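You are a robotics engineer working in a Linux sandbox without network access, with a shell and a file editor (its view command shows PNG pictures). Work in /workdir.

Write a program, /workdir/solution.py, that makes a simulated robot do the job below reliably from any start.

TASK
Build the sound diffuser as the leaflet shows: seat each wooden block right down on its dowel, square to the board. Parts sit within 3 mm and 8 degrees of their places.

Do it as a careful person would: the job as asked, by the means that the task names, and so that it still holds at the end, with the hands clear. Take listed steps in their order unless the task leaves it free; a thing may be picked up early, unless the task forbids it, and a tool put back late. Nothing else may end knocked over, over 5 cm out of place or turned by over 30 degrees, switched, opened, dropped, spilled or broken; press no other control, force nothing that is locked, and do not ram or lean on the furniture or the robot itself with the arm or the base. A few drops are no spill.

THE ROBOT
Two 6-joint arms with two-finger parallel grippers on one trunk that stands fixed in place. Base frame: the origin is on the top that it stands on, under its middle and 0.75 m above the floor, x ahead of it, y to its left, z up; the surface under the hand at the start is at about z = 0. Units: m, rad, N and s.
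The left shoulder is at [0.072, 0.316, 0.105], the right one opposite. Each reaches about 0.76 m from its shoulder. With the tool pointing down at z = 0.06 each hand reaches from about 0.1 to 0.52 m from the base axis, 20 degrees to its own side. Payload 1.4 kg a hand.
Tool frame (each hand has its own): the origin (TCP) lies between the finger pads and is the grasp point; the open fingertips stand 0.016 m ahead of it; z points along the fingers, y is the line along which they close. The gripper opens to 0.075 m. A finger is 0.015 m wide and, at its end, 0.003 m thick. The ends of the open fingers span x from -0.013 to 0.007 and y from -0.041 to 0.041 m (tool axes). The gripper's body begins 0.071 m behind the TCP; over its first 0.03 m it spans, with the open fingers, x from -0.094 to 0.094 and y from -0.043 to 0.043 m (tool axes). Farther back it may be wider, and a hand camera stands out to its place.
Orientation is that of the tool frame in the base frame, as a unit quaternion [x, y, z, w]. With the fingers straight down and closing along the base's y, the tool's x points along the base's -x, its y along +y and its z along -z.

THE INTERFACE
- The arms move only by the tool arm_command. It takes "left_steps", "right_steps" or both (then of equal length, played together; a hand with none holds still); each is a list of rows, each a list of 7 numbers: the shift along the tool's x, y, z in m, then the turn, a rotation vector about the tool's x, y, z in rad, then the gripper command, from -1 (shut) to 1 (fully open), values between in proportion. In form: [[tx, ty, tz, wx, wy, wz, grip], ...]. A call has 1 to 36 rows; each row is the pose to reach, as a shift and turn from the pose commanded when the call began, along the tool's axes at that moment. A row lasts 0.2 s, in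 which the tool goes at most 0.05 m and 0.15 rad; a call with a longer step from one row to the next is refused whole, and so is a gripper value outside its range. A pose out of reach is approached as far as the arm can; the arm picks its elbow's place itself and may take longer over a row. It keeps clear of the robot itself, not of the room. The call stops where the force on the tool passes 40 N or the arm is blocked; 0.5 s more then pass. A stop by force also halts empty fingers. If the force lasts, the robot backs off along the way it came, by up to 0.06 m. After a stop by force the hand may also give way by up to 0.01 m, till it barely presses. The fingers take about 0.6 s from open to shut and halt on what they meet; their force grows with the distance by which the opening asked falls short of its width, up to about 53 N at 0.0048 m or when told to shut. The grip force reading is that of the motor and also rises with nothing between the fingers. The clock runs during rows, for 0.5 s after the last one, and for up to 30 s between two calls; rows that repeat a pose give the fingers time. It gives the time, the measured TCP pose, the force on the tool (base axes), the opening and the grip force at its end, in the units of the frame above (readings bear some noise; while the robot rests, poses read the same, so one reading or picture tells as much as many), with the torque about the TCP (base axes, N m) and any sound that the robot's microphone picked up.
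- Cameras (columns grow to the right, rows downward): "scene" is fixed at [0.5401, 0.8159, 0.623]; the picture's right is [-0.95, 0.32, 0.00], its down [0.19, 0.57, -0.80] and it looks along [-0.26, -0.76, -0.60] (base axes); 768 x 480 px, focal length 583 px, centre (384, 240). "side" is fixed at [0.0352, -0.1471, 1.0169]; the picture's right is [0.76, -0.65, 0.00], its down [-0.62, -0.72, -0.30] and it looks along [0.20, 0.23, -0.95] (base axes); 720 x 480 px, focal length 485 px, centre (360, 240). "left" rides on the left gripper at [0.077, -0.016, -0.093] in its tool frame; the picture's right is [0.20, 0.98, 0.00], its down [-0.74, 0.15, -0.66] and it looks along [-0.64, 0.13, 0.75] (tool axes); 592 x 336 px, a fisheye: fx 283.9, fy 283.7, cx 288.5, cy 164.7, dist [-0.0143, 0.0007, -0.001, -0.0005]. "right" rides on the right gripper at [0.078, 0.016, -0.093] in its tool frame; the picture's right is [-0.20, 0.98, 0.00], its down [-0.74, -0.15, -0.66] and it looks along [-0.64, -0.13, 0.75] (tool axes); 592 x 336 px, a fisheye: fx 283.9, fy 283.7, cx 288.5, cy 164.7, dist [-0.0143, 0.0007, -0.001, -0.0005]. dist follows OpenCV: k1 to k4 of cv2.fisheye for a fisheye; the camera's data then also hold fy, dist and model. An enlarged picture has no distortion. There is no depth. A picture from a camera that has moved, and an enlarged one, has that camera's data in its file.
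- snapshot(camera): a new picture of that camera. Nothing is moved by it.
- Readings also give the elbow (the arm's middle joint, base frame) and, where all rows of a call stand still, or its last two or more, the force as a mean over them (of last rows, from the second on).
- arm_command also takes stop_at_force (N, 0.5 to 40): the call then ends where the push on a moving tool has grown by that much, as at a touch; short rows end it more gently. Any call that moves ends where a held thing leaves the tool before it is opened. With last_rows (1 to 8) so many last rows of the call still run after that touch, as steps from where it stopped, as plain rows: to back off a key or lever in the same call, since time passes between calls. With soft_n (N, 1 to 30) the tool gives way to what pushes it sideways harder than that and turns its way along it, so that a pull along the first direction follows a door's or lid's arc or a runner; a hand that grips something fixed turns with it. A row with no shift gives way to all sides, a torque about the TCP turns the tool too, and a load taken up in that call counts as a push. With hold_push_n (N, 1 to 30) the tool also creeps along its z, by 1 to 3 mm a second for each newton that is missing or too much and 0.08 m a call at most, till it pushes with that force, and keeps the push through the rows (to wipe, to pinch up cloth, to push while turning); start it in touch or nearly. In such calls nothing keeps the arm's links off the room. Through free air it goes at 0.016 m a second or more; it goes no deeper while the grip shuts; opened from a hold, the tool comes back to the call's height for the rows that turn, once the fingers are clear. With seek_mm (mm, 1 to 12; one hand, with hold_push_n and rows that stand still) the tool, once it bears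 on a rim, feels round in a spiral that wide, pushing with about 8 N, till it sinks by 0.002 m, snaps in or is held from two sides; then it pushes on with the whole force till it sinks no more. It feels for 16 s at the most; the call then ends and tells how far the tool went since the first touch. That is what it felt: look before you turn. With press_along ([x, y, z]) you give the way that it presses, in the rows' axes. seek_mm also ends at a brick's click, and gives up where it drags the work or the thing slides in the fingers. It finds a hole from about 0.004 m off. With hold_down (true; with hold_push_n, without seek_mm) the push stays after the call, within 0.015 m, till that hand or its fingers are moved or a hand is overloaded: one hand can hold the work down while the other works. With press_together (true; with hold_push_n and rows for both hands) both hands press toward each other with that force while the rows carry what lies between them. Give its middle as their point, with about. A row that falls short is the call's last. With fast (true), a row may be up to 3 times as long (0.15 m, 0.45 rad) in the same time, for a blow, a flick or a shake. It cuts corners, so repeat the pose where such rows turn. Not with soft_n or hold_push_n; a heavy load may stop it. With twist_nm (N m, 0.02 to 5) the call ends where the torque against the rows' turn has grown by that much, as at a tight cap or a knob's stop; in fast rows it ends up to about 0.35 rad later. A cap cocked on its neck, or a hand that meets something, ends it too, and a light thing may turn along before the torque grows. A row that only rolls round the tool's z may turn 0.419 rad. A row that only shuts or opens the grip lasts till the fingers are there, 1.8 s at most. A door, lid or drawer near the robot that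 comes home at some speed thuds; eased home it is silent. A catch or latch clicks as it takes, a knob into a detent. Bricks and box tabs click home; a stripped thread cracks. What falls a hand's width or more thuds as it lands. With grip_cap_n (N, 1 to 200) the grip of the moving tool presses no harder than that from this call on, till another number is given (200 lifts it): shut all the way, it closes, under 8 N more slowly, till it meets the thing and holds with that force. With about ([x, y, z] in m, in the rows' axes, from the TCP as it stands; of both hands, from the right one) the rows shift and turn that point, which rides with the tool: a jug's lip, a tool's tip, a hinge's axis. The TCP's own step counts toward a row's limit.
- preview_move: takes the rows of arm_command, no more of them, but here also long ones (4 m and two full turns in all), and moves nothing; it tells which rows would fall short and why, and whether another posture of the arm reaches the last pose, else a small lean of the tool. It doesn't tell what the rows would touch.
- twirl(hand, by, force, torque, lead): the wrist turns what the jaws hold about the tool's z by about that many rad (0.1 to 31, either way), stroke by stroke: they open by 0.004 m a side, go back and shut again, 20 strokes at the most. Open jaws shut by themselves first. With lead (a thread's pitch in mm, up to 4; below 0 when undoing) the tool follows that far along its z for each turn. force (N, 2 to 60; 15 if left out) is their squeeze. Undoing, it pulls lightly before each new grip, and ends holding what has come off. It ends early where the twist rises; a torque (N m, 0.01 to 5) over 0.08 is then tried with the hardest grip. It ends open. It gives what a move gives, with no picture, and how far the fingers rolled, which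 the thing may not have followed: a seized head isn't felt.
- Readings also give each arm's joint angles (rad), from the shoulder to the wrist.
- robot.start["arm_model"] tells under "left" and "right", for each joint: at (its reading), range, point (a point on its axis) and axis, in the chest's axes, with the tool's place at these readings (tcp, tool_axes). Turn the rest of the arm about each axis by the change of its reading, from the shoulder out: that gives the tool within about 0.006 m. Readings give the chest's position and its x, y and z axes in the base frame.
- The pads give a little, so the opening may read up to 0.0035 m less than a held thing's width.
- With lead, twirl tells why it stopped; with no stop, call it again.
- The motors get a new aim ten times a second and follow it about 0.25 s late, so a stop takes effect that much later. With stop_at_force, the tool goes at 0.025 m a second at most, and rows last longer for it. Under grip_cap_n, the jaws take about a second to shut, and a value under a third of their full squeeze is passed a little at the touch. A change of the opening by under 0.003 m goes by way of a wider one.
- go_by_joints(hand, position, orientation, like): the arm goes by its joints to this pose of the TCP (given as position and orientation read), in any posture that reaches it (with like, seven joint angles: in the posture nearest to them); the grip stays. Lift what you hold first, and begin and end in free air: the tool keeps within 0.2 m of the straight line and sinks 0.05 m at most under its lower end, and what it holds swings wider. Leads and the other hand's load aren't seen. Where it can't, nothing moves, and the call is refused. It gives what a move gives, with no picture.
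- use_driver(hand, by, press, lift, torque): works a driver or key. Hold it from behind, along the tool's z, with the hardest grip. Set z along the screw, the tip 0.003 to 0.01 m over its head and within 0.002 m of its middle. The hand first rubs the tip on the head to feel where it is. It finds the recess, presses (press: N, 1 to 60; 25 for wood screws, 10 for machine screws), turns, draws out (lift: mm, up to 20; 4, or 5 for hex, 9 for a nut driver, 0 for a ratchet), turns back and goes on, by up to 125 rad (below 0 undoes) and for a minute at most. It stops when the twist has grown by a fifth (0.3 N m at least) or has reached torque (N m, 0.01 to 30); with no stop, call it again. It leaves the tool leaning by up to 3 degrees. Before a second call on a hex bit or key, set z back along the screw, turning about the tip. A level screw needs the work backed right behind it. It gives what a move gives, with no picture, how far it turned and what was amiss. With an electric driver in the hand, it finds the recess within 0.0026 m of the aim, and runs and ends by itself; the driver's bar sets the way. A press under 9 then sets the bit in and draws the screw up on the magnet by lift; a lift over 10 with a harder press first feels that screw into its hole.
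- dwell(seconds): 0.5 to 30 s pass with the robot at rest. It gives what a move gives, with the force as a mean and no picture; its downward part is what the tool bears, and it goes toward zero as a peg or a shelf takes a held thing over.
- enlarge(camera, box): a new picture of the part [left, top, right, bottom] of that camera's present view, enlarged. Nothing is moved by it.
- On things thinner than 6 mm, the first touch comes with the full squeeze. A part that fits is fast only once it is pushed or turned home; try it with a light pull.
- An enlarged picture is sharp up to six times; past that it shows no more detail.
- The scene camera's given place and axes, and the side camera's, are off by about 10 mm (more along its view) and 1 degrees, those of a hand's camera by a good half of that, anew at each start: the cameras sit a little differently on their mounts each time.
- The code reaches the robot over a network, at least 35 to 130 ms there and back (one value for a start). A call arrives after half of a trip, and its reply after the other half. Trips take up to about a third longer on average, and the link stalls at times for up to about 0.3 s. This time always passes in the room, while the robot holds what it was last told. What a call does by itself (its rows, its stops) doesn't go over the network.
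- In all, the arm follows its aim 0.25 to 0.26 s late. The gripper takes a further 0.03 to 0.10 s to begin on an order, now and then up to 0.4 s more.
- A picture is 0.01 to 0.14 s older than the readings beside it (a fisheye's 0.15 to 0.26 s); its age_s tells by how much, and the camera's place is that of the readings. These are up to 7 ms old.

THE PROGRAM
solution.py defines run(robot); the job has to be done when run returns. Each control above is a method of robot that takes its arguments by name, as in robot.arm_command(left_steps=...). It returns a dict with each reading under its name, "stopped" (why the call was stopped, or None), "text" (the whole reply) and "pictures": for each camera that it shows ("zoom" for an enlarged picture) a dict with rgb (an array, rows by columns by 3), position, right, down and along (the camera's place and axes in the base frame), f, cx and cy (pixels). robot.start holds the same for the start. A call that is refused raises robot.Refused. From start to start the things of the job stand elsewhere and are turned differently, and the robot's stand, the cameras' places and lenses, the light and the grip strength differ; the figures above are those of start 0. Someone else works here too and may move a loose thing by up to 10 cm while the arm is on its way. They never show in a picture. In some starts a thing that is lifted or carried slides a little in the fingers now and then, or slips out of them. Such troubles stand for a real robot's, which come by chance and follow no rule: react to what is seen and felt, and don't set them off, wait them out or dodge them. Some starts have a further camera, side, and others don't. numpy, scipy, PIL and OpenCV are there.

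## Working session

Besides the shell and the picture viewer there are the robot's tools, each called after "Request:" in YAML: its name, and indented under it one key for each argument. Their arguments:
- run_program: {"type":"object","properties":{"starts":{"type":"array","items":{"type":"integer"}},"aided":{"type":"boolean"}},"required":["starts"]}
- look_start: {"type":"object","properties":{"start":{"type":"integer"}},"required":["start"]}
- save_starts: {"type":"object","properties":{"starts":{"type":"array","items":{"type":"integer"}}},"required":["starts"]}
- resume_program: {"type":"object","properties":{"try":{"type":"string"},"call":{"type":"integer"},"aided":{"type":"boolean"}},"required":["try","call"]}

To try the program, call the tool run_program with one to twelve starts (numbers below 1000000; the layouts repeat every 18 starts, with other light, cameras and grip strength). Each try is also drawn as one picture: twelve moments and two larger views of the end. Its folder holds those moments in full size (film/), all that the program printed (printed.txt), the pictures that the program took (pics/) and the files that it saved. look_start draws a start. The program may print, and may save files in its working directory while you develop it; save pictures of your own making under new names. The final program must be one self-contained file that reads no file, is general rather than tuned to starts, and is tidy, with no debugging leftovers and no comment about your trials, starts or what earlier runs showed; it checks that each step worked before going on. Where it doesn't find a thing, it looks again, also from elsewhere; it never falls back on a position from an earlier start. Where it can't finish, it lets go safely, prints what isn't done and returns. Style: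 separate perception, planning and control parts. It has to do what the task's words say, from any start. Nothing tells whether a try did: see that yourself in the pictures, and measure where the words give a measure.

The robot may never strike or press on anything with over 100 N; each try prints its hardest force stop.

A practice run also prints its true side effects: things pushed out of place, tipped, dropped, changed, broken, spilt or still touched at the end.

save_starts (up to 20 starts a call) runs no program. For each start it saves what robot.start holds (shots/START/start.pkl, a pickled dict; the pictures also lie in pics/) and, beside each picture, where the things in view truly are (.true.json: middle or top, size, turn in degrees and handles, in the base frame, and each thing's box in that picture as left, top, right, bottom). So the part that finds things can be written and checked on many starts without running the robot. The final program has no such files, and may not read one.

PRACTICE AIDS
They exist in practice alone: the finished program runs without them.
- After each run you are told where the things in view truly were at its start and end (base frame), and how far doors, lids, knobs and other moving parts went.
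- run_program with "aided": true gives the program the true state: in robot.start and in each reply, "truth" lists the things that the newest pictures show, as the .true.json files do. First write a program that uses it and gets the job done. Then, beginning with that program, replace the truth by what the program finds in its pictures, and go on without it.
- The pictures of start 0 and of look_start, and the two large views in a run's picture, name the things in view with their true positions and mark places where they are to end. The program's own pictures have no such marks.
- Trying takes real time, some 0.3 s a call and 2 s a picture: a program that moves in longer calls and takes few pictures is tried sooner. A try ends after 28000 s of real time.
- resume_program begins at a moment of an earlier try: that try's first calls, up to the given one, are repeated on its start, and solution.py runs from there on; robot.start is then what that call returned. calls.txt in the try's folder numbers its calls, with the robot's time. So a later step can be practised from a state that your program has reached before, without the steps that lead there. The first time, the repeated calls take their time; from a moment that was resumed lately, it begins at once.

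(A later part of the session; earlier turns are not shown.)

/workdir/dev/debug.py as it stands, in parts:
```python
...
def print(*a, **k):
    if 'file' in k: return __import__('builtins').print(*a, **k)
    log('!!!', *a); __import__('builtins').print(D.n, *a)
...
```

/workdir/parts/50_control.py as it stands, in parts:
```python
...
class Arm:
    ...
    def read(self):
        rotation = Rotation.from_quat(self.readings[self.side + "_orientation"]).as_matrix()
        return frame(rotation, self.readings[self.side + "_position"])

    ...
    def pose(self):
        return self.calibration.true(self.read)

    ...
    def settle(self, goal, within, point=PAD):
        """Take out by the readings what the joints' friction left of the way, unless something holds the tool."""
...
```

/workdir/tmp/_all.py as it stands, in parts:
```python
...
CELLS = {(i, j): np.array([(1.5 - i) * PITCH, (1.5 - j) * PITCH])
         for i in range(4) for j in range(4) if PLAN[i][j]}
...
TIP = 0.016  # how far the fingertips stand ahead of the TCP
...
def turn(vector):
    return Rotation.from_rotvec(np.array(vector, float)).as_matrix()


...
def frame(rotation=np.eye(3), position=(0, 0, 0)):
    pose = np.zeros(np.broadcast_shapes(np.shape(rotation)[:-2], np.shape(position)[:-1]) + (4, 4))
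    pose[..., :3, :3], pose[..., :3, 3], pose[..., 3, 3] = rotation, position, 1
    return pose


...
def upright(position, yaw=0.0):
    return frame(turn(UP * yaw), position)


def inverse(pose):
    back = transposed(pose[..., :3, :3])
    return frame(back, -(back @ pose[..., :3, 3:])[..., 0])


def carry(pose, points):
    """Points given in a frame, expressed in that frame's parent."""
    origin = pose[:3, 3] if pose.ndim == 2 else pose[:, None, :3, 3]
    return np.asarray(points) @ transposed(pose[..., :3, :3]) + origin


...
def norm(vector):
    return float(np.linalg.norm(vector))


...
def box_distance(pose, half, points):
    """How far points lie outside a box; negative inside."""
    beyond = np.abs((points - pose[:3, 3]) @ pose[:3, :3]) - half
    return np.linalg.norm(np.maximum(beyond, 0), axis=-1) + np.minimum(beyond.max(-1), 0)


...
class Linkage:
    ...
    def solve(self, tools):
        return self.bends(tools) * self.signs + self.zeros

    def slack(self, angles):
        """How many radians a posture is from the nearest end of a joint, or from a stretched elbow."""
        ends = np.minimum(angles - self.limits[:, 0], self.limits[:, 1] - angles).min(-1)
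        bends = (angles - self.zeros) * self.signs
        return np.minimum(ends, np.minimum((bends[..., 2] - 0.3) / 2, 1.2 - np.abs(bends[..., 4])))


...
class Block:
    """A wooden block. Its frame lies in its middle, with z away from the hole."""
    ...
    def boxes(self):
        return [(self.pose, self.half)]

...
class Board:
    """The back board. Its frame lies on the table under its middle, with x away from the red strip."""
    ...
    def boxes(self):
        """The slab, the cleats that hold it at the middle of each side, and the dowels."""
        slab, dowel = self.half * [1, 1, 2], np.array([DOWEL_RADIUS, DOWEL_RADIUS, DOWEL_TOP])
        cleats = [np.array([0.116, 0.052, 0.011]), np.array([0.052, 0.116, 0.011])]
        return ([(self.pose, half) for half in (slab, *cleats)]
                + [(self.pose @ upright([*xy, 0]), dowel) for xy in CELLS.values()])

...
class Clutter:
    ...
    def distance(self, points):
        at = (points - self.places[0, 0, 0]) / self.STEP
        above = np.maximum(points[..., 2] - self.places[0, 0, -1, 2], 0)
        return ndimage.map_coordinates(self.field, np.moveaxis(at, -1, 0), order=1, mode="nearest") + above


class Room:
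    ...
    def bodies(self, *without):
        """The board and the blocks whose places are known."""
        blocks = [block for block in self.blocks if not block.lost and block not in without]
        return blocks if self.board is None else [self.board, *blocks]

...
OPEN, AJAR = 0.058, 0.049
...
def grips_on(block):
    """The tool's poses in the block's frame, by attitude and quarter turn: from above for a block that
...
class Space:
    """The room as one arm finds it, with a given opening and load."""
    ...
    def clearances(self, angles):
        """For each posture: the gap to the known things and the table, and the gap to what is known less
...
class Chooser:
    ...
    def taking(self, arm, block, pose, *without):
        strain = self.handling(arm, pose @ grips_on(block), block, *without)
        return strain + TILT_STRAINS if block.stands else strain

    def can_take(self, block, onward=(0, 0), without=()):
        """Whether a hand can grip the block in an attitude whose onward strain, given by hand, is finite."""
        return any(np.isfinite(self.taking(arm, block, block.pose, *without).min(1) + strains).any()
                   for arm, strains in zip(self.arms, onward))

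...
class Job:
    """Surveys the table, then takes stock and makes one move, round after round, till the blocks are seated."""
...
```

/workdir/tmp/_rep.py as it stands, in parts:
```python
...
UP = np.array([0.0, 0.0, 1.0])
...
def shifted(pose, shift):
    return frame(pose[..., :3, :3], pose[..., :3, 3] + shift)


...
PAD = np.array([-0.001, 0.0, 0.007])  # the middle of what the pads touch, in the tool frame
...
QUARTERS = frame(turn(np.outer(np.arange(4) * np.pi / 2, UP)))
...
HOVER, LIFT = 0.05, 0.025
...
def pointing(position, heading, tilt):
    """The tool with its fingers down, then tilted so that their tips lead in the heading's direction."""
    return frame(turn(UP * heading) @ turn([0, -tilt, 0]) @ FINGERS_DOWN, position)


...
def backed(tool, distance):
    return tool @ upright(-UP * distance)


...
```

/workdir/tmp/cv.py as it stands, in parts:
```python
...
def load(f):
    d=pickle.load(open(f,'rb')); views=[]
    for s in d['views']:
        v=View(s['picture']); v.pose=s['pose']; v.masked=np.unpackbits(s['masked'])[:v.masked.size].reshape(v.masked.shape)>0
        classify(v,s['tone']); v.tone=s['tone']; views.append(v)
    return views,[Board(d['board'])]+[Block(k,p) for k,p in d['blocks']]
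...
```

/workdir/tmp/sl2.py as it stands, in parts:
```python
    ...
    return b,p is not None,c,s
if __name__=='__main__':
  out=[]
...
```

```bash
cd /workdir && cat > tmp/r96.py <<'EOF'
import sys; sys.path.insert(0,'/workdir/dev')
from lib import *
class R: pass
def setpose(arm,tool):
    arm.readings[arm.side+'_position']=tool[:3,3]; arm.readings[arm.side+'_orientation']=Rotation.from_matrix(tool[:3,:3]).as_quat()
start,rec=pickle.load(open('/workdir/runs/031_start96/rec.pkl','rb'))
r=R(); r.start=start
job=Job(r); room=job.room
d=pickle.load(open('/workdir/runs/031_start96/fallen540.pkl','rb'))
room.board=Board(d['board'])
for k,p in d['blocks']:
    b=Block(k,p); f=carry(inverse(room.board.pose),b.foot)
    c=min(CELLS,key=lambda c:norm(CELLS[c]-f[:2]))
    b.cell=c if norm(CELLS[c]-f[:2])<.01 else None
    room.blocks.append(b)
fb=Block('longest',d['found']); room.blocks.append(fb)
print(room.board.pose[:3,3],fb.pose, d['truth'])
room.clutter.free[:]=True; room.clutter.settle(room.bodies())
for arm in job.arms:
    tools=fb.pose@grips_on(fb)
    ang=arm.linkage.solve(tools.reshape(-1,4,4)); sl=arm.linkage.slack(ang).reshape(tools.shape[:2])
    print(arm.side,'reachable',(sl>0.03).sum(),'of',sl.size)
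    sp=Space(room,arm,OPEN,without=(fb,))
    g=sp.clearances(ang)[0].reshape(sl.shape)
    for a,q in zip(*np.nonzero((sl>0.0)&(g>-0.012))):
        t=tools[a,q]; print(a,q,'slack %.2f gap %.1f'%(sl[a,q],g[a,q]*1000),'z',t[:3,2],'y',t[:3,1],t[:3,3])
    print(np.isfinite(job.chooser.taking(arm,fb,fb.pose)).sum())
    job.chooser.unseats=True
    print('can take without all',job.chooser.can_take(fb,(0,0),[b for b in room.blocks]))
EOF
python3 tmp/r96.py; sed -n '/^class Block/,/^def /p' parts/*.py | head -120
```

```text
[0.371 0.084 0.   ] [[-0.532  0.842  0.086  0.491]
 [-0.043  0.074 -0.996  0.179]
 [-0.846 -0.534 -0.003  0.027]
 [ 0.     0.     0.     1.   ]] [{'name': 'longest wooden block', 'centre': [0.489, 0.174, 0.028], 'size': [0.04, 0.04, 0.105], 'yaw': -175.0, 'tilt': 90, 'foot_top_z': [0.0, 0.056]}, {'name': 'longest wooden block', 'centre': [0.348, 0.101, 0.071], 'size': [0.04, 0.04, 0.105], 'yaw': -90.0, 'tilt': 0, 'foot_top_z': [0.018, 0.123]}, {'name': 'longest wooden block', 'centre': [0.39, 0.018, 0.071], 'size': [0.04, 0.04, 0.105], 'yaw': 0.0, 'tilt': 0, 'foot_top_z': [0.018, 0.123]}]
left reachable 25 of 200
27 1 slack 0.34 gap -8.4 z [ 0.846 -0.056 -0.53 ] y [-0.532 -0.043 -0.846] [0.477 0.19  0.036]
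29 1 slack 0.40 gap -11.4 z [ 0.836 -0.186 -0.517] y [-0.532 -0.043 -0.846] [0.475 0.204 0.036]
31 1 slack 0.46 gap -4.2 z [ 0.811 -0.312 -0.495] y [-0.532 -0.043 -0.846] [0.474 0.217 0.036]
32 1 slack 0.46 gap -2.2 z [ 0.772 -0.434 -0.464] y [0.532 0.043 0.846] [0.475 0.223 0.035]
33 1 slack 0.51 gap -11.6 z [ 0.772 -0.434 -0.464] y [-0.532 -0.043 -0.846] [0.474 0.221 0.036]
34 1 slack 0.46 gap -1.1 z [ 0.721 -0.547 -0.426] y [0.532 0.043 0.846] [0.475 0.224 0.035]
36 1 slack 0.49 gap -1.1 z [ 0.656 -0.652 -0.38 ] y [0.532 0.043 0.846] [0.476 0.225 0.034]
38 1 slack 0.30 gap -8.2 z [ 0.581 -0.745 -0.328] y [0.532 0.043 0.846] [0.477 0.225 0.034]
0
can take without all False
right reachable 27 of 200
0
can take without all False
class Block:
    """A wooden block. Its frame lies in its middle, with z away from the hole."""

    surround = 0.022  # the table this near is taken to be bare

    def __init__(self, kind, pose):
        self.kind, self.pose = kind, pose
        self.length = LENGTHS[kind]
        self.half = np.array([WIDTH, WIDTH, self.length]) / 2
        self.doubt = doubt([0.004, 0.004, 1e-5], [1e-3, 1e-3, 5])
        self.cell, self.lost = None, False
        self.proven = True  # not so from when it has strayed till a hand has gripped it again
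        self.searches = 0  # how often it was searched for in that time
        self.way_up = np.inf  # the weight of the evidence that the hole is at the foot

    @property
    def boxes(self):
        return [(self.pose, self.half)]

    @property
    def skin(self):
        return carry(self.pose, box_skin(self.half))

    def outline(self, eye, pixel):
        return box_outline(self.half, eye, pixel)

    def hides(self, eye, points, grow=0.0):
        return behind_box(self.pose, self.half + grow, eye, points)

    @property
    def top(self):
        return carry(self.pose, UP * self.length / 2)

    @property
    def foot(self):
        return carry(self.pose, -UP * self.length / 2)

    @property
    def at_rest(self):
        """The nearest pose with a face flat on the table."""
        axis = np.abs(self.pose[2, :3]).argmax()
        normal = self.pose[:3, axis] * np.sign(self.pose[2, axis])
        righted = turn(unit(np.cross(normal, UP)) * np.arccos(min(normal[2], 1))) @ self.pose[:3, :3]
        return frame(righted, [*self.pose[:2, 3], self.half[axis]])

    @property
    def rests(self):
        twist = twist_between(self.pose, self.at_rest)
        return abs(twist[2]) < 0.004 and norm(twist[3:]) < 0.08

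    @property
    def stands(self):
        return self.rests and self.pose[2, 2] > 0.9

    def loosen(self, shift, angle):
        """Allow for its being so many metres and degrees from its pose: along the table if it rests on it."""
        self.doubt = doubt(shift, angle)
        if self.rests:
            self.pose, self.doubt = self.at_rest, doubt([shift, shift, 1e-5], [1e-3, 1e-3, angle])


class Board:
    """The back board. Its frame lies on the table under its middle, with x away from the red strip."""

    surround = 0.03

    def __init__(self, pose):
        self.pose = pose
        self.half = np.array([BOARD_SIDE, BOARD_SIDE, BOARD_TOP]) / 2

    @property
    def boxes(self):
        """The slab, the cleats that hold it at the middle of each side, and the dowels."""
        slab, dowel = self.half * [1, 1, 2], np.array([DOWEL_RADIUS, DOWEL_RADIUS, DOWEL_TOP])
        cleats = [np.array([0.116, 0.052, 0.011]), np.array([0.052, 0.116, 0.011])]
        return ([(self.pose, half) for half in (slab, *cleats)]
                + [(self.pose @ upright([*xy, 0]), dowel) for xy in CELLS.values()])

    def outline(self, eye, pixel):
        lift = UP * BOARD_TOP / 2
        slab = box_outline(self.half, eye - lift, 1.5 * pixel)
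        slab[0] += lift
        parts = [slab[:, slab[0, :, 2] > 0.6 * BOARD_TOP]]
        x0, x1, y0, y1 = STRIP
        parts += [np.array([[[x, y, BOARD_TOP]], [[0, 1, 0]], [[out, 0, 0]]])
                  for x, out in ((x0, -1), (x1, 1)) for y in np.linspace(y0 + 0.004, y1 - 0.004, 9)]
        parts += [np.array([[[x, y, BOARD_TOP]], [[1, 0, 0]], [[0, out, 0]]])
                  for y, out in ((y0, -1), (y1, 1)) for x in np.linspace(x0 + 0.003, x1 - 0.003, 3)]
        parts += [self.dowel_outline(place, eye) for place in CELLS.values()]
        edges = np.concatenate(parts, axis=1)
        hidden = np.zeros(edges.shape[1], bool)
        for place in CELLS.values():
            other = np.linalg.norm(edges[0, :, :2] - place, axis=1) > 2 * DOWEL_RADIUS
            half = np.array([DOWEL_RADIUS, DOWEL_RADIUS, DOWEL_TOP / 2]) + 0.0005
            hidden |= other & behind_box(upright([*place, DOWEL_TOP / 2]), half, eye, edges[0])
        return edges[:, ~hidden]

    @staticmethod
    def dowel_outline(place, eye):
        toward = eye - [*place, DOWEL_TOP]
        rise = np.arctan2(toward[2], norm(toward[:2]))
        angles = np.arctan2(toward[1], toward[0]) + np.radians([90, 90, -90, -90, 150, 180, 210, -30, 0, 30])
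        out = np.column_stack([np.cos(angles), np.sin(angles), np.zeros(10)])
        shoulder = DOWEL_TOP - DOWEL_CHAMFER
        heights = np.array([shoulder - 0.002, shoulder - 0.007] * 2 + [shoulder] * 6)
        points = [*place, 0] + DOWEL_RADIUS * out + np.outer(heights, UP)
        if rise < np.pi / 4:
            points[4:7] += DOWEL_CHAMFER * (UP - out[4:7])
        tangents = np.cross(UP, out)
        tangents[:4] = UP
        if rise > 1.2:
            points[:4, 2], tangents[:4] = shoulder, np.cross(UP, out[:4])
        out[7:] = 0
        return np.stack([points, tangents, out])

    def hides(self, eye, points, grow=0.0):
        return behind_box(self.pose @ upright(UP * BOARD_TOP / 2), self.half - 0.0005, eye, points)

    def seat(self, cell, length):
        """The pose of a block of this length that sits right down on the cell's dowel."""
```

View /workdir/runs/031_start96/film.png

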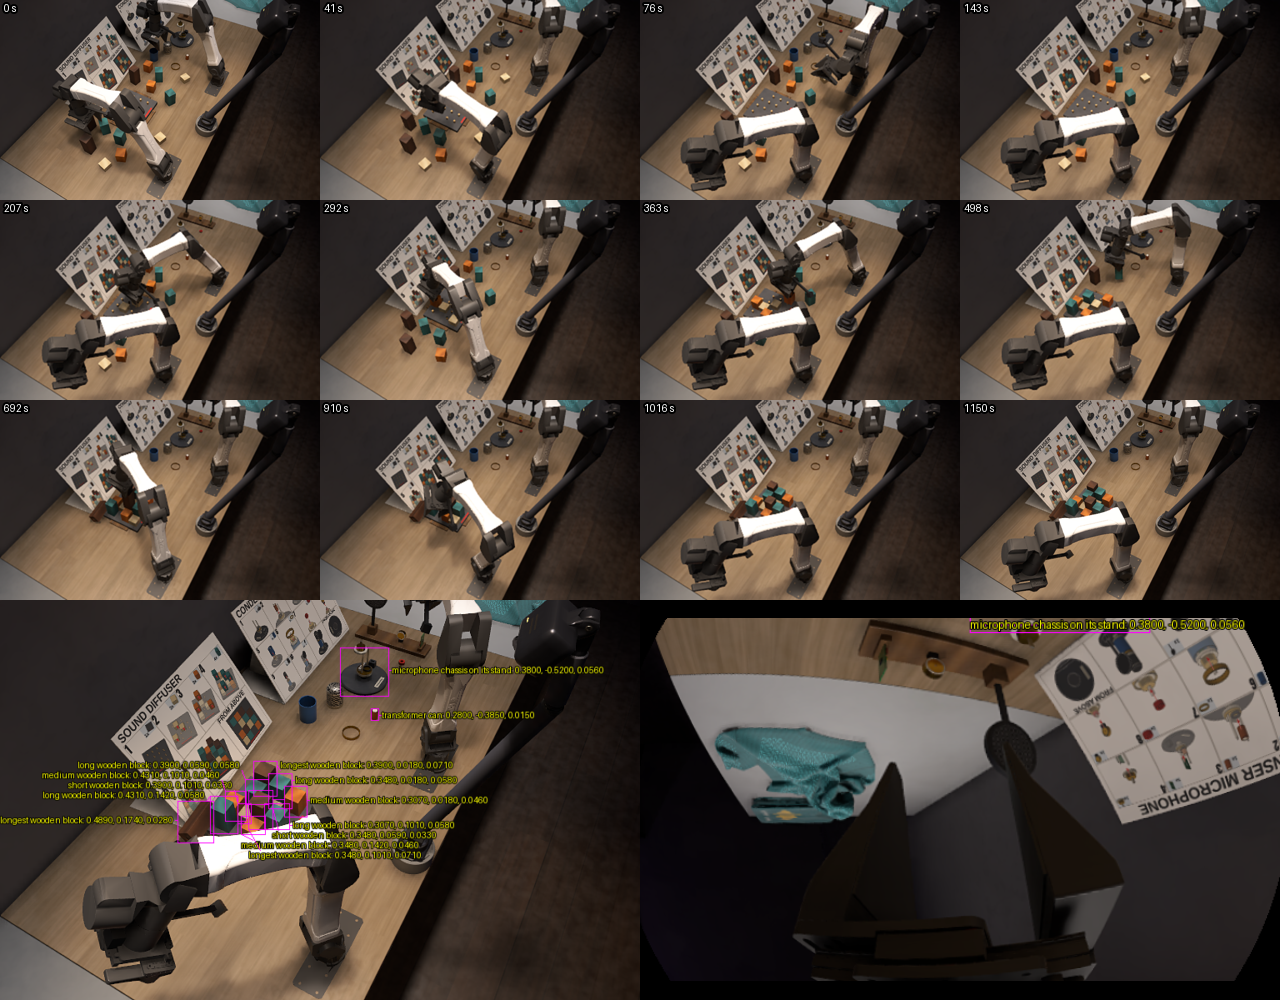

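```bash
cd /workdir && for d in runs/0{1,2,3}*_start*; do n=$(grep -c "left the" $d/printed.txt 2>/dev/null); if [ "$n" != 0 ] && [ -n "$n" ]; then echo "$d slips=$n :: $(grep -h 'Not done\|All thirteen' $d/printed.txt | cut -c1-70) :: $(grep -h 'FALLEN' $d/log.txt 2>/dev/null | head -1 | sed 's/.*TAKE//' | cut -c1-100)"; fi; done | cut -c1-230
```

```text
runs/014_start30 slips=4 :: 1180 All thirteen blocks are seated. ::  left medium [369.2 318.   20. ] [ 39.6  41.4 -39.5] tilt 112 FALLEN z [0.69, 0.72, 0.0] goal z [0.0
runs/014_start34 slips=3 :: 658 All thirteen blocks are seated. ::  left medium [286.8 230.8  55. ] [  0.    0.  -16.8] tilt 142 FALLEN z [0.0, 0.0, -1.0] goal z [-0.0
runs/014_start36 slips=2 :: 1007 All thirteen blocks are seated. ::  left short [506.7 328.   29.9] [ 24.7 -49.7  44.9] tilt 97 FALLEN z [0.43, -0.87, -0.25] goal z [-0
runs/016_start41 slips=1 :: 481 All thirteen blocks are seated. :: 
runs/016_start50 slips=2 :: 592 All thirteen blocks are seated. ::  left longest [409.5 386.5  20. ] [ 26.1 -51.   27.1] tilt 82 FALLEN z [0.45, -0.89, -0.0] goal z [0
runs/022_start45 slips=2 :: 718 All thirteen blocks are seated. ::  left short [242.3 317.   20. ] [ 54.3 -18.2  17.9] tilt 82 FALLEN z [0.95, -0.31, -0.0] goal z [-0.
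runs/022_start68 slips=2 :: 837 All thirteen blocks are seated. ::  left short [255.9 183.6  20. ] [-56.1  11.5 -40.1] tilt 45 FALLEN z [-0.98, 0.21, -0.0] goal z [0.0
runs/023_start55 slips=2 :: 901 All thirteen blocks are seated. ::  left medium [298.8 109.   20. ] [-20.8  53.4 -28.2] tilt 97 FALLEN z [-0.36, 0.93, 0.0] goal z [0.0
runs/023_start56 slips=2 :: 923 All thirteen blocks are seated. ::  left medium [284.7 276.5  20. ] [-54.2  18.5  10.4] tilt 90 FALLEN z [-0.94, 0.33, 0.0] goal z [0.0
runs/025_start45 slips=1 :: 866 All thirteen blocks are seated. ::  left short [264.2 296.9  20. ] [-49.8  28.3  18.1] tilt 97 FALLEN z [-0.87, 0.49, 0.0] goal z [-0.5
runs/025_start53 slips=2 :: 911 All thirteen blocks are seated. ::  left medium [291.7 248.8  20. ] [-55.1  15.7 -15.9] tilt 90 FALLEN z [-0.96, 0.26, 0.0] goal z [0.5
runs/027_start83 slips=1 :: 558 All thirteen blocks are seated. ::  left long [433.2 182.5  38.8] [ 2.9 55.6 -2.5] tilt 112 FALLEN z [0.04, 0.97, -0.24] goal z [-0.0, 
runs/027_start86 slips=1 :: 487 All thirteen blocks are seated. ::  right long [467.1  27.3  39. ] [34.1 44.7 -0.8] tilt 127 FALLEN z [0.59, 0.78, -0.19] goal z [0.0, 
runs/028_start91 slips=1 :: 440 All thirteen blocks are seated. :: 
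runs/028_start96 slips=1 :: 430 All thirteen blocks are seated. :: 
runs/029_start112 slips=1 :: All thirteen blocks are seated. :: 
runs/029_start114 slips=1 :: All thirteen blocks are seated. :: 
runs/029_start116 slips=1 :: All thirteen blocks are seated. :: 
runs/031_start96 slips=1 :: 590 Not done: no longest block in row 1, column 3. ::  left longest [494.2 125.7  28.4] [-13.7  51.9  27. ] tilt 15 FALLEN z [-0.24, 0.91, 0.35] goal z [0
```

```bash
cd /workdir && sed -n '/^def find_strayed/,/^def /p' parts/30_finding.py && cat parts/37_eyes.py && cat tmp/three.py tmp/both.py
```

```text
def find_strayed(views, kind, known, area):
    """A block of this kind in any attitude over an area, from located views; or None."""
    swarm = Swarm(views, kind, known, area)
    standing = [block.pose for view in views for block in find_blocks(view, known, [kind])]
    credits = {}
    for pose in [*standing, *swarm.flat_guesses(), *swarm.free_guesses()]:
        block = Block(kind, pose)
        block.doubt, block.way_up, block.proven = doubt(0.002, 3), 0.0, False
        for view in views:
            block.doubt = fit(view, [block], {block: block.doubt}, known, (4, 2.5)).doubts[block] + doubt(0.0004, 0.4)
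        if block.skin[:, 2].min() > -0.005 and not any(overlap(block, body) for body in known):
            credits[block] = sum(credit(view, block, known) for view in views)
    best = max(credits, key=credits.get, default=None)
    if best is None or credits[best] < 0.5:
        return None
    best.loosen(0.002, 3)
    in_sight, shares, _ = np.transpose([evidence(view, best, known) for view in views])
    return best if shares @ in_sight > 0.62 * in_sight.sum() else None


def hole_evidence(view, block, others):


# ======================================================================================
# Perception at work: taking the pictures
# ======================================================================================


class Eyes:
    """Takes pictures, locates them in the room and learns from them."""

    def __init__(self, robot, room, arms):
        self.robot, self.room, self.arms = robot, room, arms
        self.fixed = {name: picture for name, picture in robot.start["pictures"].items() if name not in SIDES}
        self.tones, self.corrections = {}, {}

    def hand_view(self, arm):
        reply = self.robot.snapshot(camera=arm.side)
        arm.readings.update(reply)
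        view = arm.view_of(reply["pictures"][arm.side], arm.read)
        view.mask_balls(arm.other.balls(), 0.015)
        view.mask_balls(arm.link_balls(2), -0.005)
        return view

    def fixed_view(self, name, points):
        """A picture from a fixed camera, enlarged to some points; or None if it does not see them."""
        whole = View(self.fixed[name])
        pixels = whole.project(points)
        pixels = pixels[whole.shows(pixels)]
        if len(pixels) < 2:
            return None
        zoom = np.clip((whole.size / (np.ptp(pixels, axis=0) + 30)).min(), 1, 6)
        corner = np.clip((pixels.min(0) + pixels.max(0) - whole.size / zoom) / 2, 0, whole.size * (1 - 1 / zoom))
        box = np.r_[corner, corner + whole.size / zoom].astype(int).tolist()
        view = View(self.robot.enlarge(camera=name, box=box)["pictures"]["zoom"])
        view.pose = self.corrections.get(name, np.eye(4)) @ view.given
        for arm in self.arms:
            view.mask_balls(arm.balls(), 0.015)
        return view

    def locate_fixed(self, name, view, start=None):
        """Locate a fixed camera's view, and keep how far that camera is from its given place."""
        believed = self.corrections.get(name, np.eye(4)) @ view.given
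        view.pose = believed if start is None else start
        if start is None and name not in self.corrections:
            align(view, self.room.bodies(), 0.05)
        if self.room.locate(view, doubt(0.015, 1.5), believed) is None:
            view.pose = believed
        else:
            self.corrections[name] = view.pose @ inverse(view.given)

    def locate_hand(self, arm, view, read, start=None):
        """Locate a hand's view that was taken at this reading, and teach the arm's calibration."""
        before = arm.calibration.arrive(arm.linkage.solve(read))
        tool = arm.calibration.true(read)
        believed = tool @ arm.mount
        to_camera = lever(believed[:3, 3] - tool[:3, 3])
        view.pose = believed if start is None else start
        after = self.room.locate(view, to_camera @ before @ to_camera.T, believed)
        if after is None and start is None:
            align(view, self.room.bodies(), np.clip(3 * np.sqrt(np.diag(before)[3:].max()), 0.03, 0.12))
            after = self.room.locate(view, to_camera @ before @ to_camera.T, believed)
        if after is None:
            view.pose = believed
            return False
        back = np.linalg.inv(to_camera)
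        arm.calibration.learn(before, back @ after @ back.T, twist_between(tool, view.pose @ inverse(arm.mount)))
        return True

    def measure_load(self, arm, view):
        """Bring the grip up to date, seeing whether the block has slid in the fingers, and mask the block."""
        block, tool, others = arm.held, view.pose @ inverse(arm.mount), self.room.bodies()
        block.pose, pinch = tool @ inverse(arm.first_grip), tool @ upright(PAD)
        slid = find_slide(view, block, pinch, others)
        share = fit_held(view, block, pinch, doubt([0.0004, 0.0008, 0.0004], [0.5, 0.1, 0.5]), others)
        if share > 0.55:
            arm.grip = inverse(block.pose) @ tool
        if slid is not None:
            block.pose = slid
            if fit_held(view, block, pinch, doubt(0.0007, 0.5), others) > max(share + 0.1, 0.55):
                arm.first_grip = arm.grip = inverse(block.pose) @ tool
        block.pose = tool @ inverse(arm.grip)
        view.mask([view.local(carry(block.pose, box_corners(block.half)))], 4)

    def look(self, arm):
        """One picture from a hand: its load, its own place and the blocks in sight are brought up to date."""
        view = self.hand_view(arm)
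        classify(view, self.tones[arm.side])
        if arm.held is not None:
            self.measure_load(arm, view)
        located = self.locate_hand(arm, view, arm.read)
        self.room.review(view)
        return view if located else None

    def glance(self, points):
        """Check the blocks round some points with the fixed cameras. Gives the views."""
        views = []
        for name in self.corrections:
            view = self.fixed_view(name, points)
            if view is not None:
                classify(view, self.tones[name])
                self.room.locate(view, doubt(0.002, 0.15), reaches=(5, 2.5))
                self.room.review(view)
                views.append(view)
        return views

    def take_in(self, fixed_views, hand_views):
        """Build the room from the survey: lists of (camera, view) and of (arm, reading, view)."""
        named = fixed_views + [(arm.side, view) for arm, _, view in hand_views]
        for name in {name for name, _ in named}:
            self.tones[name] = table_tone([view for camera, view in named if camera == name])
        for name, view in named:
            classify(view, self.tones[name])
        boards = {view: find_board(view) for _, view in named}
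        boards = {view: pose for view, pose in boards.items() if pose is not None}
        if not boards:
            return False
        if self.room.board is None:
            x, y, yaw = np.median([[*pose[:2, 3], yaw_of(pose)] for pose in boards.values()], axis=0)
            self.room.board = Board(upright([x, y, 0], yaw))
        starts = {view: self.room.board.pose @ inverse(pose) @ view.given for view, pose in boards.items()}
        located = []
        for arm, read, view in sorted(hand_views, key=lambda entry: entry[2] not in starts):
            if self.locate_hand(arm, view, read, starts.get(view)) or any(
                    other is arm and seen in starts for other, _, seen in hand_views):
                located.append(view)
        for name, view in sorted(fixed_views, key=lambda entry: entry[1] not in starts):
            if view in starts or name in self.corrections:
                self.locate_fixed(name, view, starts.get(view))
            if name in self.corrections:
                located.append(view)
        self.room.collect(sorted(located, key=lambda view: view.fisheye is not None))
        for name, view in reversed(fixed_views):
            self.locate_fixed(name, view)
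        for arm, read, view in hand_views:
            self.locate_hand(arm, view, read, view.pose)
        return True

_follow = Arm.follow
D.chance = None; D.drops = 0; D.since = 0
def follow(arm, postures):
    if D.chance is None: D.chance = np.random.default_rng(int(abs(D.start['right_force'][0] * 10) + D.start['pictures']['scene']['rgb'].sum()))
    if arm.held is not None and D.move.cell is not None:
        D.since += 1
        if D.since >= 3 and D.drops < 5:
            D.since = 0; D.drops += 1
            _play = arm.play
            def play(poses, **o):
                del arm.play
                k = int(len(poses) * D.chance.uniform(.2, 1.0)); held = arm.held
                arm.play(poses[:max(k - 3, 1)])
                tilt = D.chance.uniform(-.3, .3); last = poses[max(k - 4, 0):k]
                last = np.array([p @ frame(turn([0, tilt * (i + 1) / len(last), 0])) for i, p in enumerate(last)])
                if held.length > .04 and arm.pose[2, 3] - held.length < .05 or arm.pose[2, 3] < .08: last = poses[max(k - 4, 0):k]
                rows = arm.rows(arm.read, last); r = rows[arm.side + '_steps']
                r[-1][6] = r[max(len(r) - 2, 0)][6] = .35; r += [r[-1][:6] + [.35]] * 2 + [r[-1][:6] + [-1]] * 4
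                arm.readings.update(arm.robot.arm_command(**rows, fast=True))
                log('@@@ DROPPED', held.kind, 'from', arm.pose[:3, 3] * 1000, 'tilt %.0f' % np.degrees(tilt))
                raise Setback('injected drop')
            arm.play = play
    _follow(arm, postures)
Arm.follow = follow

_eyes_init = Eyes.__init__
def eyes_init(eyes, robot, room, arms):
    _eyes_init(eyes, robot, room, arms)
    if int(robot.start['pictures']['scene']['rgb'].sum()) % 2:
        eyes.fixed.pop('side', None); print('side camera hidden')
Eyes.__init__ = eyes_init

_crooked = Room.crooked
D.unseated = False
def crooked(room):
    s = list(room.seated().values())
    if len(s) == 9 and not D.unseated:
        D.unseated = True; log('@@@ UNSEAT', s[-1].kind, s[-1].cell); return [s[-1]]
    return _crooked(room)
Room.crooked = crooked

_follow = Arm.follow
D.chance = None; D.drops = 0; D.since = 0
def follow(arm, postures):
    if D.chance is None: D.chance = np.random.default_rng(int(abs(D.start['right_force'][0] * 10) + D.start['pictures']['scene']['rgb'].sum()))
    if arm.held is not None and D.move.cell is not None:
        D.since += 1
        if D.since >= 3 and D.drops < 5:
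            D.since = 0; D.drops += 1
            _play = arm.play
            def play(poses, **o):
                del arm.play
                k = int(len(poses) * D.chance.uniform(.2, 1.0)); held = arm.held
                arm.play(poses[:max(k - 3, 1)])
                tilt = D.chance.uniform(-.3, .3); last = poses[max(k - 4, 0):k]
                last = np.array([p @ frame(turn([0, tilt * (i + 1) / len(last), 0])) for i, p in enumerate(last)])
                if held.length > .04 and arm.pose[2, 3] - held.length < .05 or arm.pose[2, 3] < .08: last = poses[max(k - 4, 0):k]
                rows = arm.rows(arm.read, last); r = rows[arm.side + '_steps']
                r[-1][6] = r[max(len(r) - 2, 0)][6] = .35; r += [r[-1][:6] + [.35]] * 2 + [r[-1][:6] + [-1]] * 4
                arm.readings.update(arm.robot.arm_command(**rows, fast=True))
                log('@@@ DROPPED', held.kind, 'from', arm.pose[:3, 3] * 1000, 'tilt %.0f' % np.degrees(tilt))
                raise Setback('injected drop')
            arm.play = play
    _follow(arm, postures)
Arm.follow = follow

_eyes_init = Eyes.__init__
def eyes_init(eyes, robot, room, arms):
    _eyes_init(eyes, robot, room, arms)
    if int(robot.start['pictures']['scene']['rgb'].sum()) % 2:
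        eyes.fixed.pop('side', None); print('side camera hidden')
Eyes.__init__ = eyes_init
```

```bash
cd /workdir && cat > tmp/map.py <<'EOF'
exec(open('/workdir/tmp/r96.py').read().split("for arm in job.arms:")[0])
room.blocks.remove(fb)
xb,yb=room.board.pose[:2,3]
P=room.clutter.places
for x,y,rad,h in ((.08,-.375,.03,.065),(.04,-.465,.03,.07),(-.09,-.465,.015,.03),(.03,-.58,.07,.13)):
    room.clutter.free[(np.hypot(P[...,0]-xb-x,P[...,1]-yb-y)<rad)&(P[...,2]<h)]=False
room.clutter.free[(P[...,0]>xb+.15)&(P[...,1]<yb+.15)&(P[...,2]<.15)]=False
room.clutter.settle(room.bodies())
for kind in ('longest','medium'):
  print(kind)
  for x in np.arange(.56,.10,-.03):
    row=''
    for y in np.arange(.5,-.36,-.04):
        n=m=0
        for yaw in np.arange(0,np.pi,np.pi/8):
            b=Block(kind,upright([x,y,.02],yaw)@frame(turn([0,np.pi/2,0])))
            if min(box_distance(*bx,b.skin).min() for bx in room.boxes())<0 or room.clutter.distance(b.skin).min()<0: continue
            n+=1; m+=job.chooser.can_take(b)
        row+=f' {n-m}/{n}' if n else '  . '
    print('%.2f'%x,row,flush=True)
EOF
time python3 tmp/map.py
```

```text
[0.371 0.084 0.   ] [[-0.532  0.842  0.086  0.491]
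 [-0.043  0.074 -0.996  0.179]
 [-0.846 -0.534 -0.003  0.027]
 [ 0.     0.     0.     1.   ]] [{'name': 'longest wooden block', 'centre': [0.489, 0.174, 0.028], 'size': [0.04, 0.04, 0.105], 'yaw': -175.0, 'tilt': 90, 'foot_top_z': [0.0, 0.056]}, {'name': 'longest wooden block', 'centre': [0.348, 0.101, 0.071], 'size': [0.04, 0.04, 0.105], 'yaw': -90.0, 'tilt': 0, 'foot_top_z': [0.018, 0.123]}, {'name': 'longest wooden block', 'centre': [0.39, 0.018, 0.071], 'size': [0.04, 0.04, 0.105], 'yaw': 0.0, 'tilt': 0, 'foot_top_z': [0.018, 0.123]}]
longest
0.56  1/8 2/8 2/8 2/8 1/8 1/8 0/1  .   .   .   .   .   .   .   .   .   .   .   .   .   .   . 
0.53  1/8 1/8 1/8 0/8 1/8 1/8 0/2  .   .   .   .   .   .   .   .   .   .   .   .   .   .   . 
0.50  1/8 1/8 0/8 0/8 0/8 0/8 0/5 0/1  .   .   .   .   .  0/1 0/1 0/1 0/1 0/1 0/1  .  0/1  . 
0.47  0/8 0/8 0/8 0/8 0/8 0/8 0/8 0/1  .   .   .   .   .   .  0/3 0/6 0/6 0/6 0/2  .   .   . 
0.44  0/8 0/8 0/8 0/8 0/8 0/8 0/8 0/1  .   .   .   .   .   .  0/2 0/8 0/8 0/8 0/4  .   .   . 
0.41  0/8 0/8 0/8 0/8 0/8 0/8 0/8  .   .   .   .   .   .   .  0/2 0/8 0/8 0/8 0/5 0/1  .   . 
0.38  0/8 0/8 0/8 0/8 0/8 0/8 0/8  .   .   .   .   .   .   .  0/1 0/8 0/8 0/8 0/8 0/5 0/4 0/1
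0.35  0/8 0/8 0/8 0/8 0/8 0/8 0/8  .   .   .   .   .   .   .  0/1 0/8 0/8 0/8 0/8 0/8 0/8 0/4
0.32  0/8 0/8 0/8 0/8 0/8 0/8 0/8  .   .   .   .   .   .   .  0/2 0/8 0/8 0/8 0/8 0/8 0/8 0/5
0.29  0/8 0/8 0/8 0/8 0/8 0/8 0/8 0/1  .   .   .   .   .   .  0/3 0/8 0/8 0/8 0/8 0/8 0/8 0/2
0.26  0/8 0/8 0/8 0/8 0/8 0/8 0/8 0/4  .   .   .   .   .   .  0/5 0/8 0/8 0/8 0/8 0/8 0/8 0/3
0.23  0/8 0/8 0/8 0/8 0/8 0/8 0/8 0/8 0/4 0/2 0/1 0/1 0/2 0/5 0/8 0/8 0/8 0/8 0/8 0/8 0/8 0/5
0.20  0/8 0/8 0/8 0/8 0/8 0/8 0/8 0/8 0/8 0/8 0/6 0/6 0/8 0/8 0/8 0/8 0/8 0/8 0/8 0/8 0/8 0/8
0.17  0/8 0/8 0/8 0/8 0/8 0/8 0/8 0/8 0/8 0/8 0/8 0/8 0/8 0/8 0/8 0/8 0/8 0/8 0/8 0/8 0/8 0/8
0.14  0/8 0/8 0/8 0/8 0/8 1/8 0/8 0/8 0/8 0/8 0/8 0/8 0/8 0/8 0/8 0/8 0/8 0/8 0/8 0/8 1/8 0/8
0.11  0/8 0/8 0/8 0/8 0/8 3/8 1/8 1/8 0/8 0/8 0/8 0/8 0/8 0/8 0/8 0/8 0/8 0/8 1/8 1/8 3/8 0/8
medium
0.56  1/8 1/8 2/8 2/8 1/8 1/8 0/1  .   .   .   .   .   .   .   .   .   .   .   .   .   .   . 
0.53  1/8 1/8 1/8 0/8 1/8 1/8 0/3  .   .   .   .   .   .   .   .   .   .   .   .   .   .   . 
0.50  1/8 1/8 0/8 0/8 0/8 0/8 0/8 0/2 0/1  .   .   .   .  0/1 0/1 0/1 0/1 0/1 0/1  .   .  0/1
0.47  0/8 0/8 0/8 0/8 0/8 0/8 0/8 0/8  .   .   .   .   .   .  3/8 0/8 0/8 0/8 0/8  .   .  0/3
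0.44  0/8 0/8 0/8 0/8 0/8 0/8 0/8 0/4  .   .   .   .   .   .  1/7 0/8 0/8 0/8 0/8  .   .  0/1
0.41  0/8 0/8 0/8 0/8 0/8 0/8 0/8  .   .   .   .   .   .   .  0/3 0/8 0/8 0/8 0/8 0/1  .   . 
0.38  0/8 0/8 0/8 0/8 0/8 0/8 0/8  .   .   .   .   .   .   .  0/2 0/8 0/8 0/8 0/8 0/8 0/8 0/1
0.35  0/8 0/8 0/8 0/8 0/8 0/8 0/8  .   .   .   .   .   .   .  0/2 0/8 0/8 0/8 0/8 0/8 0/8 0/8
0.32  0/8 0/8 0/8 0/8 0/8 0/8 0/8  .   .   .   .   .   .   .  0/5 0/8 0/8 0/8 0/8 0/8 0/8 0/8
0.29  0/8 0/8 0/8 0/8 0/8 0/8 0/8 0/8  .   .   .   .   .   .  0/8 0/8 0/8 0/8 0/8 0/8 0/8 0/3
0.26  0/8 0/8 0/8 0/8 0/8 0/8 0/8 0/8  .   .   .   .   .   .  0/8 0/8 0/8 0/8 0/8 0/8 0/8 0/3
0.23  0/8 0/8 0/8 0/8 0/8 0/8 0/8 0/8 0/8 0/3 0/1 0/1 0/6 0/8 0/8 0/8 0/8 0/8 0/8 0/8 0/8 0/8
0.20  0/8 0/8 0/8 0/8 0/8 0/8 0/8 0/8 0/8 0/8 0/8 0/8 0/8 0/8 0/8 0/8 0/8 0/8 0/8 0/8 0/8 0/8
0.17  0/8 0/8 0/8 0/8 0/8 0/8 0/8 0/8 0/8 0/8 0/8 0/8 0/8 0/8 0/8 0/8 0/8 0/8 0/8 0/8 0/8 0/8
0.14  0/8 0/8 0/8 0/8 0/8 1/8 0/8 0/8 0/8 0/8 0/8 0/8 0/8 0/8 0/8 0/8 0/8 0/8 0/8 0/8 1/8 0/8
0.11  0/8 0/8 0/8 0/8 3/8 7/8 4/8 3/8 0/8 0/8 0/8 0/8 0/8 0/8 0/8 0/8 0/8 0/8 3/8 4/8 7/8 3/8
real	1m47.869s
user	1m47.325s
sys	0m0.201s
```

```bash
cd /workdir && cat > tmp/lean.py <<'EOF'
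exec(open('/workdir/tmp/r96.py').read().split("for arm in job.arms:")[0])
room.blocks.remove(fb)
def setboard(yb):
    dy=yb-room.board.pose[1,3]
    for b in room.bodies(): b.pose=shifted(b.pose,np.array([0,dy,0]))
    xb,yb=room.board.pose[:2,3]
    P=room.clutter.places; room.clutter.free[:]=True
    room.clutter.free[(P[...,0]>xb+.15)&(P[...,1]<yb+.15)&(P[...,1]>yb-.15)&(P[...,2]<.15)]=False
    room.clutter.settle(room.bodies())
def edge_grips(block):
    inner=np.array([0,0,block.half[2]-.011])
    tools=[pointing(np.zeros(3),0,t)@upright(np.zeros(3),r) for t in np.linspace(0,np.pi,25) for r in (0,np.pi)]
    tools=[shifted(t,np.clip(-.1*t[:3,2],-inner,inner)) for t in tools]
    return upright(np.zeros(3),np.pi/4)@QUARTERS@np.array(tools)[:,None]@frame(position=-PAD)
def hand(arm,tools,span,*without):
    wide, shut = (Space(room, arm, o, without=without) for o in (span+.016, span))
    stops = ((wide, tools), (wide, backed(tools, HOVER / 2)), (wide, backed(tools, HOVER)),(shut, tools), (shut, shifted(tools, UP * LIFT)))
    strain = np.zeros(tools.shape[:-2])
    for space, stop in stops:
        able = np.isfinite(strain)
        if able.any(): strain[able] = np.maximum(strain[able], space.strain(stop[able], least=0.002))
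    return strain
def leaning(kind,side,along,roll):
    h=.02*(np.cos(roll)+np.sin(roll))
    for out in np.arange(.09,.2,.001):
        p=room.board.pose@upright(np.zeros(3),side*np.pi/2)@frame(turn([0,roll,0]),[out,along,h])@frame(turn([np.pi/2,0,0]))
        b=Block(kind,p)
        pts=carry(p,np.stack(np.meshgrid(*[np.linspace(-x,x,15) for x in b.half]),-1).reshape(-1,3))
        if min(box_distance(*bx,pts).min() for bx in room.boxes())>-.001: return b
if __name__=='__main__':
  for yb in (.084,.18,-.02):
    setboard(yb); print('board',yb)
    for side in range(4):
        row=''
        for along in (-.09,-.05,0,.05,.09):
            for roll in np.radians([20,33]):
                b=leaning('longest',side,along,roll)
                sq=min(job.chooser.taking(a,b,b.pose).min() for a in job.arms)
                sq2=min(job.chooser.taking(a,b,b.pose,*room.blocks).min() for a in job.arms)
                ed=min(hand(a,b.pose@edge_grips(b),.0566,b).min() for a in job.arms)
                ed2=min(hand(a,b.pose@edge_grips(b),.0566,b,*room.blocks).min() for a in job.arms)
                row+=' '+('S' if np.isfinite(sq) else 's' if np.isfinite(sq2) else '-')+('E' if np.isfinite(ed) else 'e' if np.isfinite(ed2) else '-')
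            row+=' |'
        print(['far  ','left ','near ','right'][side],row,flush=True)
  setboard(.084)
  print([hand(a,fb.pose@edge_grips(fb),.0566,fb).min() for a in job.arms])
EOF
time python3 tmp/lean.py; cat tmp/_rep.py | head -5; ls dev; grep -l "rec.pkl" tmp/*.py dev/*.py | head -20
```

```text
[0.371 0.084 0.   ] [[-0.532  0.842  0.086  0.491]
 [-0.043  0.074 -0.996  0.179]
 [-0.846 -0.534 -0.003  0.027]
 [ 0.     0.     0.     1.   ]] [{'name': 'longest wooden block', 'centre': [0.489, 0.174, 0.028], 'size': [0.04, 0.04, 0.105], 'yaw': -175.0, 'tilt': 90, 'foot_top_z': [0.0, 0.056]}, {'name': 'longest wooden block', 'centre': [0.348, 0.101, 0.071], 'size': [0.04, 0.04, 0.105], 'yaw': -90.0, 'tilt': 0, 'foot_top_z': [0.018, 0.123]}, {'name': 'longest wooden block', 'centre': [0.39, 0.018, 0.071], 'size': [0.04, 0.04, 0.105], 'yaw': 0.0, 'tilt': 0, 'foot_top_z': [0.018, 0.123]}]
board 0.084
far    -- -E | -- -- | -- -- | -- -- | -- -E |
left   S- S- | S- S- | S- S- | S- S- | S- SE |
near   S- SE | S- S- | S- S- | S- S- | S- SE |
right  S- SE | S- S- | S- S- | S- S- | S- S- |
board 0.18
far    -- -E | -- -- | -- -- | -- -- | -- -E |
left   S- S- | S- S- | S- S- | S- S- | S- S- |
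near   S- SE | S- S- | S- S- | S- S- | S- SE |
right  S- SE | S- S- | S- S- | S- S- | S- S- |
board -0.02
far    -- -E | -- -- | -- -- | -- -- | -- -E |
left   S- S- | S- S- | S- S- | S- S- | S- SE |
near   S- SE | S- S- | S- S- | S- S- | S- SE |
right  S- SE | S- S- | S- S- | S- S- | S- S- |
[np.float64(1.9682645030459696), np.float64(inf)]
"""Builds the sound diffuser of the leaflet: thirteen wooden blocks, each seated on its dowel.

The parts of this file, in order: what is known beforehand, geometry, the arms as models, perception,
planning, control and the job itself. Lengths are in metres and poses are 4 x 4 matrices. The "room"
frame is the base frame as the cameras see it, tied to the board.
__pycache__
build.sh
debug.py
kin.py
lib.py
loadset.py
replay.py
show.py
tmp/_rep.py
tmp/ang.py
tmp/bear.py
tmp/fine.py
tmp/leant.py
tmp/leant2.py
tmp/look.py
tmp/mkfall.py
tmp/mkfall2.py
tmp/oor.py
tmp/q.py
tmp/r96.py
tmp/room38.py
tmp/self.py
tmp/thud.py
tmp/tone2.py
tmp/wind.py
dev/debug.py
dev/loadset.py
dev/replay.py
real	0m57.026s
user	0m56.507s
sys	0m0.148s
```

```bash
cd /workdir && cat > tmp/rake.py <<'EOF'
src=open('/workdir/tmp/lean.py').read().split("if __name__")[0]; exec(src)
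def pushes(arm,block,way,dist,*without):
    rear=np.min(block.half/np.maximum(np.abs(way@block.pose[:3,:3]),1e-6))
    tip=block.pose[:3,3]-way*rear+UP*0.004
    out=tip[:2]-arm.linkage.base; h0=np.arctan2(out[1],out[0])
    tools=np.array([backed(pointing(tip,h0+dh,t)@upright(np.zeros(3),r),TIP-.003) for dh in np.arange(-1.2,1.3,.3) for t in np.arange(0,1.3,.2) for r in np.arange(-2,3)*np.pi/4])
    st=np.zeros(len(tools))
    a=Space(room,arm,0.0,without=without); b=Space(room,arm,0.0,without=(block,*without))
    start=shifted(tools,-way*.014)
    for sp,stop in ((a,start),(a,backed(start,HOVER/2)),(a,backed(start,HOVER)),(b,tools),(b,shifted(tools,way*dist/2)),(b,shifted(tools,way*dist))):
        able=np.isfinite(st)
        if able.any(): st[able]=np.maximum(st[able],sp.strain(stop[able],least=.002))
    return st.min()
for yb in (.084,.18,-.02):
    setboard(yb); print('board',yb)
    for kind in ('longest','long'):
      for along in (-.09,-.05,0,.05,.09):
        b=leaning(kind,0,along,np.radians(30)); room.blocks.append(b); row=''
        for s in (1,-1):
            way=np.array([0,s,0.])
            best=0
            for dist in (.03,.06,.09,.12,.15):
                if min(pushes(a,b,way,dist) for a in job.arms)<np.inf: best=dist
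            best2=0
            for dist in (.03,.06,.09,.12,.15):
                if min(pushes(a,b,way,dist,*room.blocks[:-1]) for a in job.arms)<np.inf: best2=dist
            row+=f'  dir {s:+d}: {best:.2f} ({best2:.2f}) need {(.098+b.length/2-s*along):.2f}'
        room.blocks.remove(b)
        print(kind,along,b.pose[:3,3],row,flush=True)
EOF
time python3 tmp/rake.py
```

```text
[0.371 0.084 0.   ] [[-0.532  0.842  0.086  0.491]
 [-0.043  0.074 -0.996  0.179]
 [-0.846 -0.534 -0.003  0.027]
 [ 0.     0.     0.     1.   ]] [{'name': 'longest wooden block', 'centre': [0.489, 0.174, 0.028], 'size': [0.04, 0.04, 0.105], 'yaw': -175.0, 'tilt': 90, 'foot_top_z': [0.0, 0.056]}, {'name': 'longest wooden block', 'centre': [0.348, 0.101, 0.071], 'size': [0.04, 0.04, 0.105], 'yaw': -90.0, 'tilt': 0, 'foot_top_z': [0.018, 0.123]}, {'name': 'longest wooden block', 'centre': [0.39, 0.018, 0.071], 'size': [0.04, 0.04, 0.105], 'yaw': 0.0, 'tilt': 0, 'foot_top_z': [0.018, 0.123]}]
board 0.084
longest -0.09 [ 0.496 -0.006  0.027]   dir +1: 0.15 (0.15) need 0.24  dir -1: 0.09 (0.15) need 0.06
longest -0.05 [0.497 0.034 0.027]   dir +1: 0.15 (0.15) need 0.20  dir -1: 0.12 (0.15) need 0.10
longest 0 [0.497 0.084 0.027]   dir +1: 0.09 (0.15) need 0.15  dir -1: 0.15 (0.15) need 0.15
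longest 0.05 [0.497 0.134 0.027]   dir +1: 0.15 (0.15) need 0.10  dir -1: 0.15 (0.15) need 0.20
longest 0.09 [0.493 0.174 0.027]   dir +1: 0.15 (0.15) need 0.06  dir -1: 0.15 (0.15) need 0.24
long -0.09 [ 0.496 -0.006  0.027]   dir +1: 0.15 (0.15) need 0.23  dir -1: 0.06 (0.15) need 0.05
long -0.05 [0.497 0.034 0.027]   dir +1: 0.12 (0.15) need 0.19  dir -1: 0.12 (0.15) need 0.09
long 0 [0.497 0.084 0.027]   dir +1: 0.06 (0.15) need 0.14  dir -1: 0.15 (0.15) need 0.14
long 0.05 [0.497 0.134 0.027]   dir +1: 0.15 (0.15) need 0.09  dir -1: 0.15 (0.15) need 0.19
long 0.09 [0.493 0.174 0.027]   dir +1: 0.15 (0.15) need 0.05  dir -1: 0.15 (0.15) need 0.23
board 0.18
longest -0.09 [0.496 0.09  0.027]   dir +1: 0.12 (0.15) need 0.24  dir -1: 0.15 (0.15) need 0.06
longest -0.05 [0.497 0.13  0.027]   dir +1: 0.15 (0.15) need 0.20  dir -1: 0.15 (0.15) need 0.10
longest 0 [0.497 0.18  0.027]   dir +1: 0.15 (0.15) need 0.15  dir -1: 0.15 (0.15) need 0.15
longest 0.05 [0.497 0.23  0.027]   dir +1: 0.15 (0.15) need 0.10  dir -1: 0.15 (0.15) need 0.20
longest 0.09 [0.493 0.27  0.027]   dir +1: 0.15 (0.15) need 0.06  dir -1: 0.15 (0.15) need 0.24
long -0.09 [0.496 0.09  0.027]   dir +1: 0.15 (0.15) need 0.23  dir -1: 0.15 (0.15) need 0.05
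long -0.05 [0.497 0.13  0.027]   dir +1: 0.15 (0.15) need 0.19  dir -1: 0.15 (0.15) need 0.09
long 0 [0.497 0.18  0.027]   dir +1: 0.15 (0.15) need 0.14  dir -1: 0.15 (0.15) need 0.14
long 0.05 [0.497 0.23  0.027]   dir +1: 0.15 (0.15) need 0.09  dir -1: 0.15 (0.15) need 0.19
long 0.09 [0.493 0.27  0.027]   dir +1: 0.15 (0.15) need 0.05  dir -1: 0.15 (0.15) need 0.23
board -0.02
longest -0.09 [ 0.496 -0.11   0.027]   dir +1: 0.15 (0.15) need 0.24  dir -1: 0.15 (0.15) need 0.06
longest -0.05 [ 0.497 -0.07   0.027]   dir +1: 0.15 (0.15) need 0.20  dir -1: 0.09 (0.15) need 0.10
longest 0 [ 0.497 -0.02   0.027]   dir +1: 0.15 (0.15) need 0.15  dir -1: 0.12 (0.15) need 0.15
longest 0.05 [0.497 0.03  0.027]   dir +1: 0.09 (0.15) need 0.10  dir -1: 0.15 (0.15) need 0.20
longest 0.09 [0.493 0.07  0.027]   dir +1: 0.03 (0.15) need 0.06  dir -1: 0.15 (0.15) need 0.24
long -0.09 [ 0.496 -0.11   0.027]   dir +1: 0.15 (0.15) need 0.23  dir -1: 0.15 (0.15) need 0.05
long -0.05 [ 0.497 -0.07   0.027]   dir +1: 0.15 (0.15) need 0.19  dir -1: 0.06 (0.15) need 0.09
long 0 [ 0.497 -0.02   0.027]   dir +1: 0.12 (0.15) need 0.14  dir -1: 0.12 (0.15) need 0.14
long 0.05 [0.497 0.03  0.027]   dir +1: 0.06 (0.15) need 0.09  dir -1: 0.15 (0.15) need 0.19
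long 0.09 [0.493 0.07  0.027]   dir +1: 0.03 (0.15) need 0.05  dir -1: 0.15 (0.15) need 0.23
real	1m23.531s
user	1m22.972s
sys	0m0.358s
```

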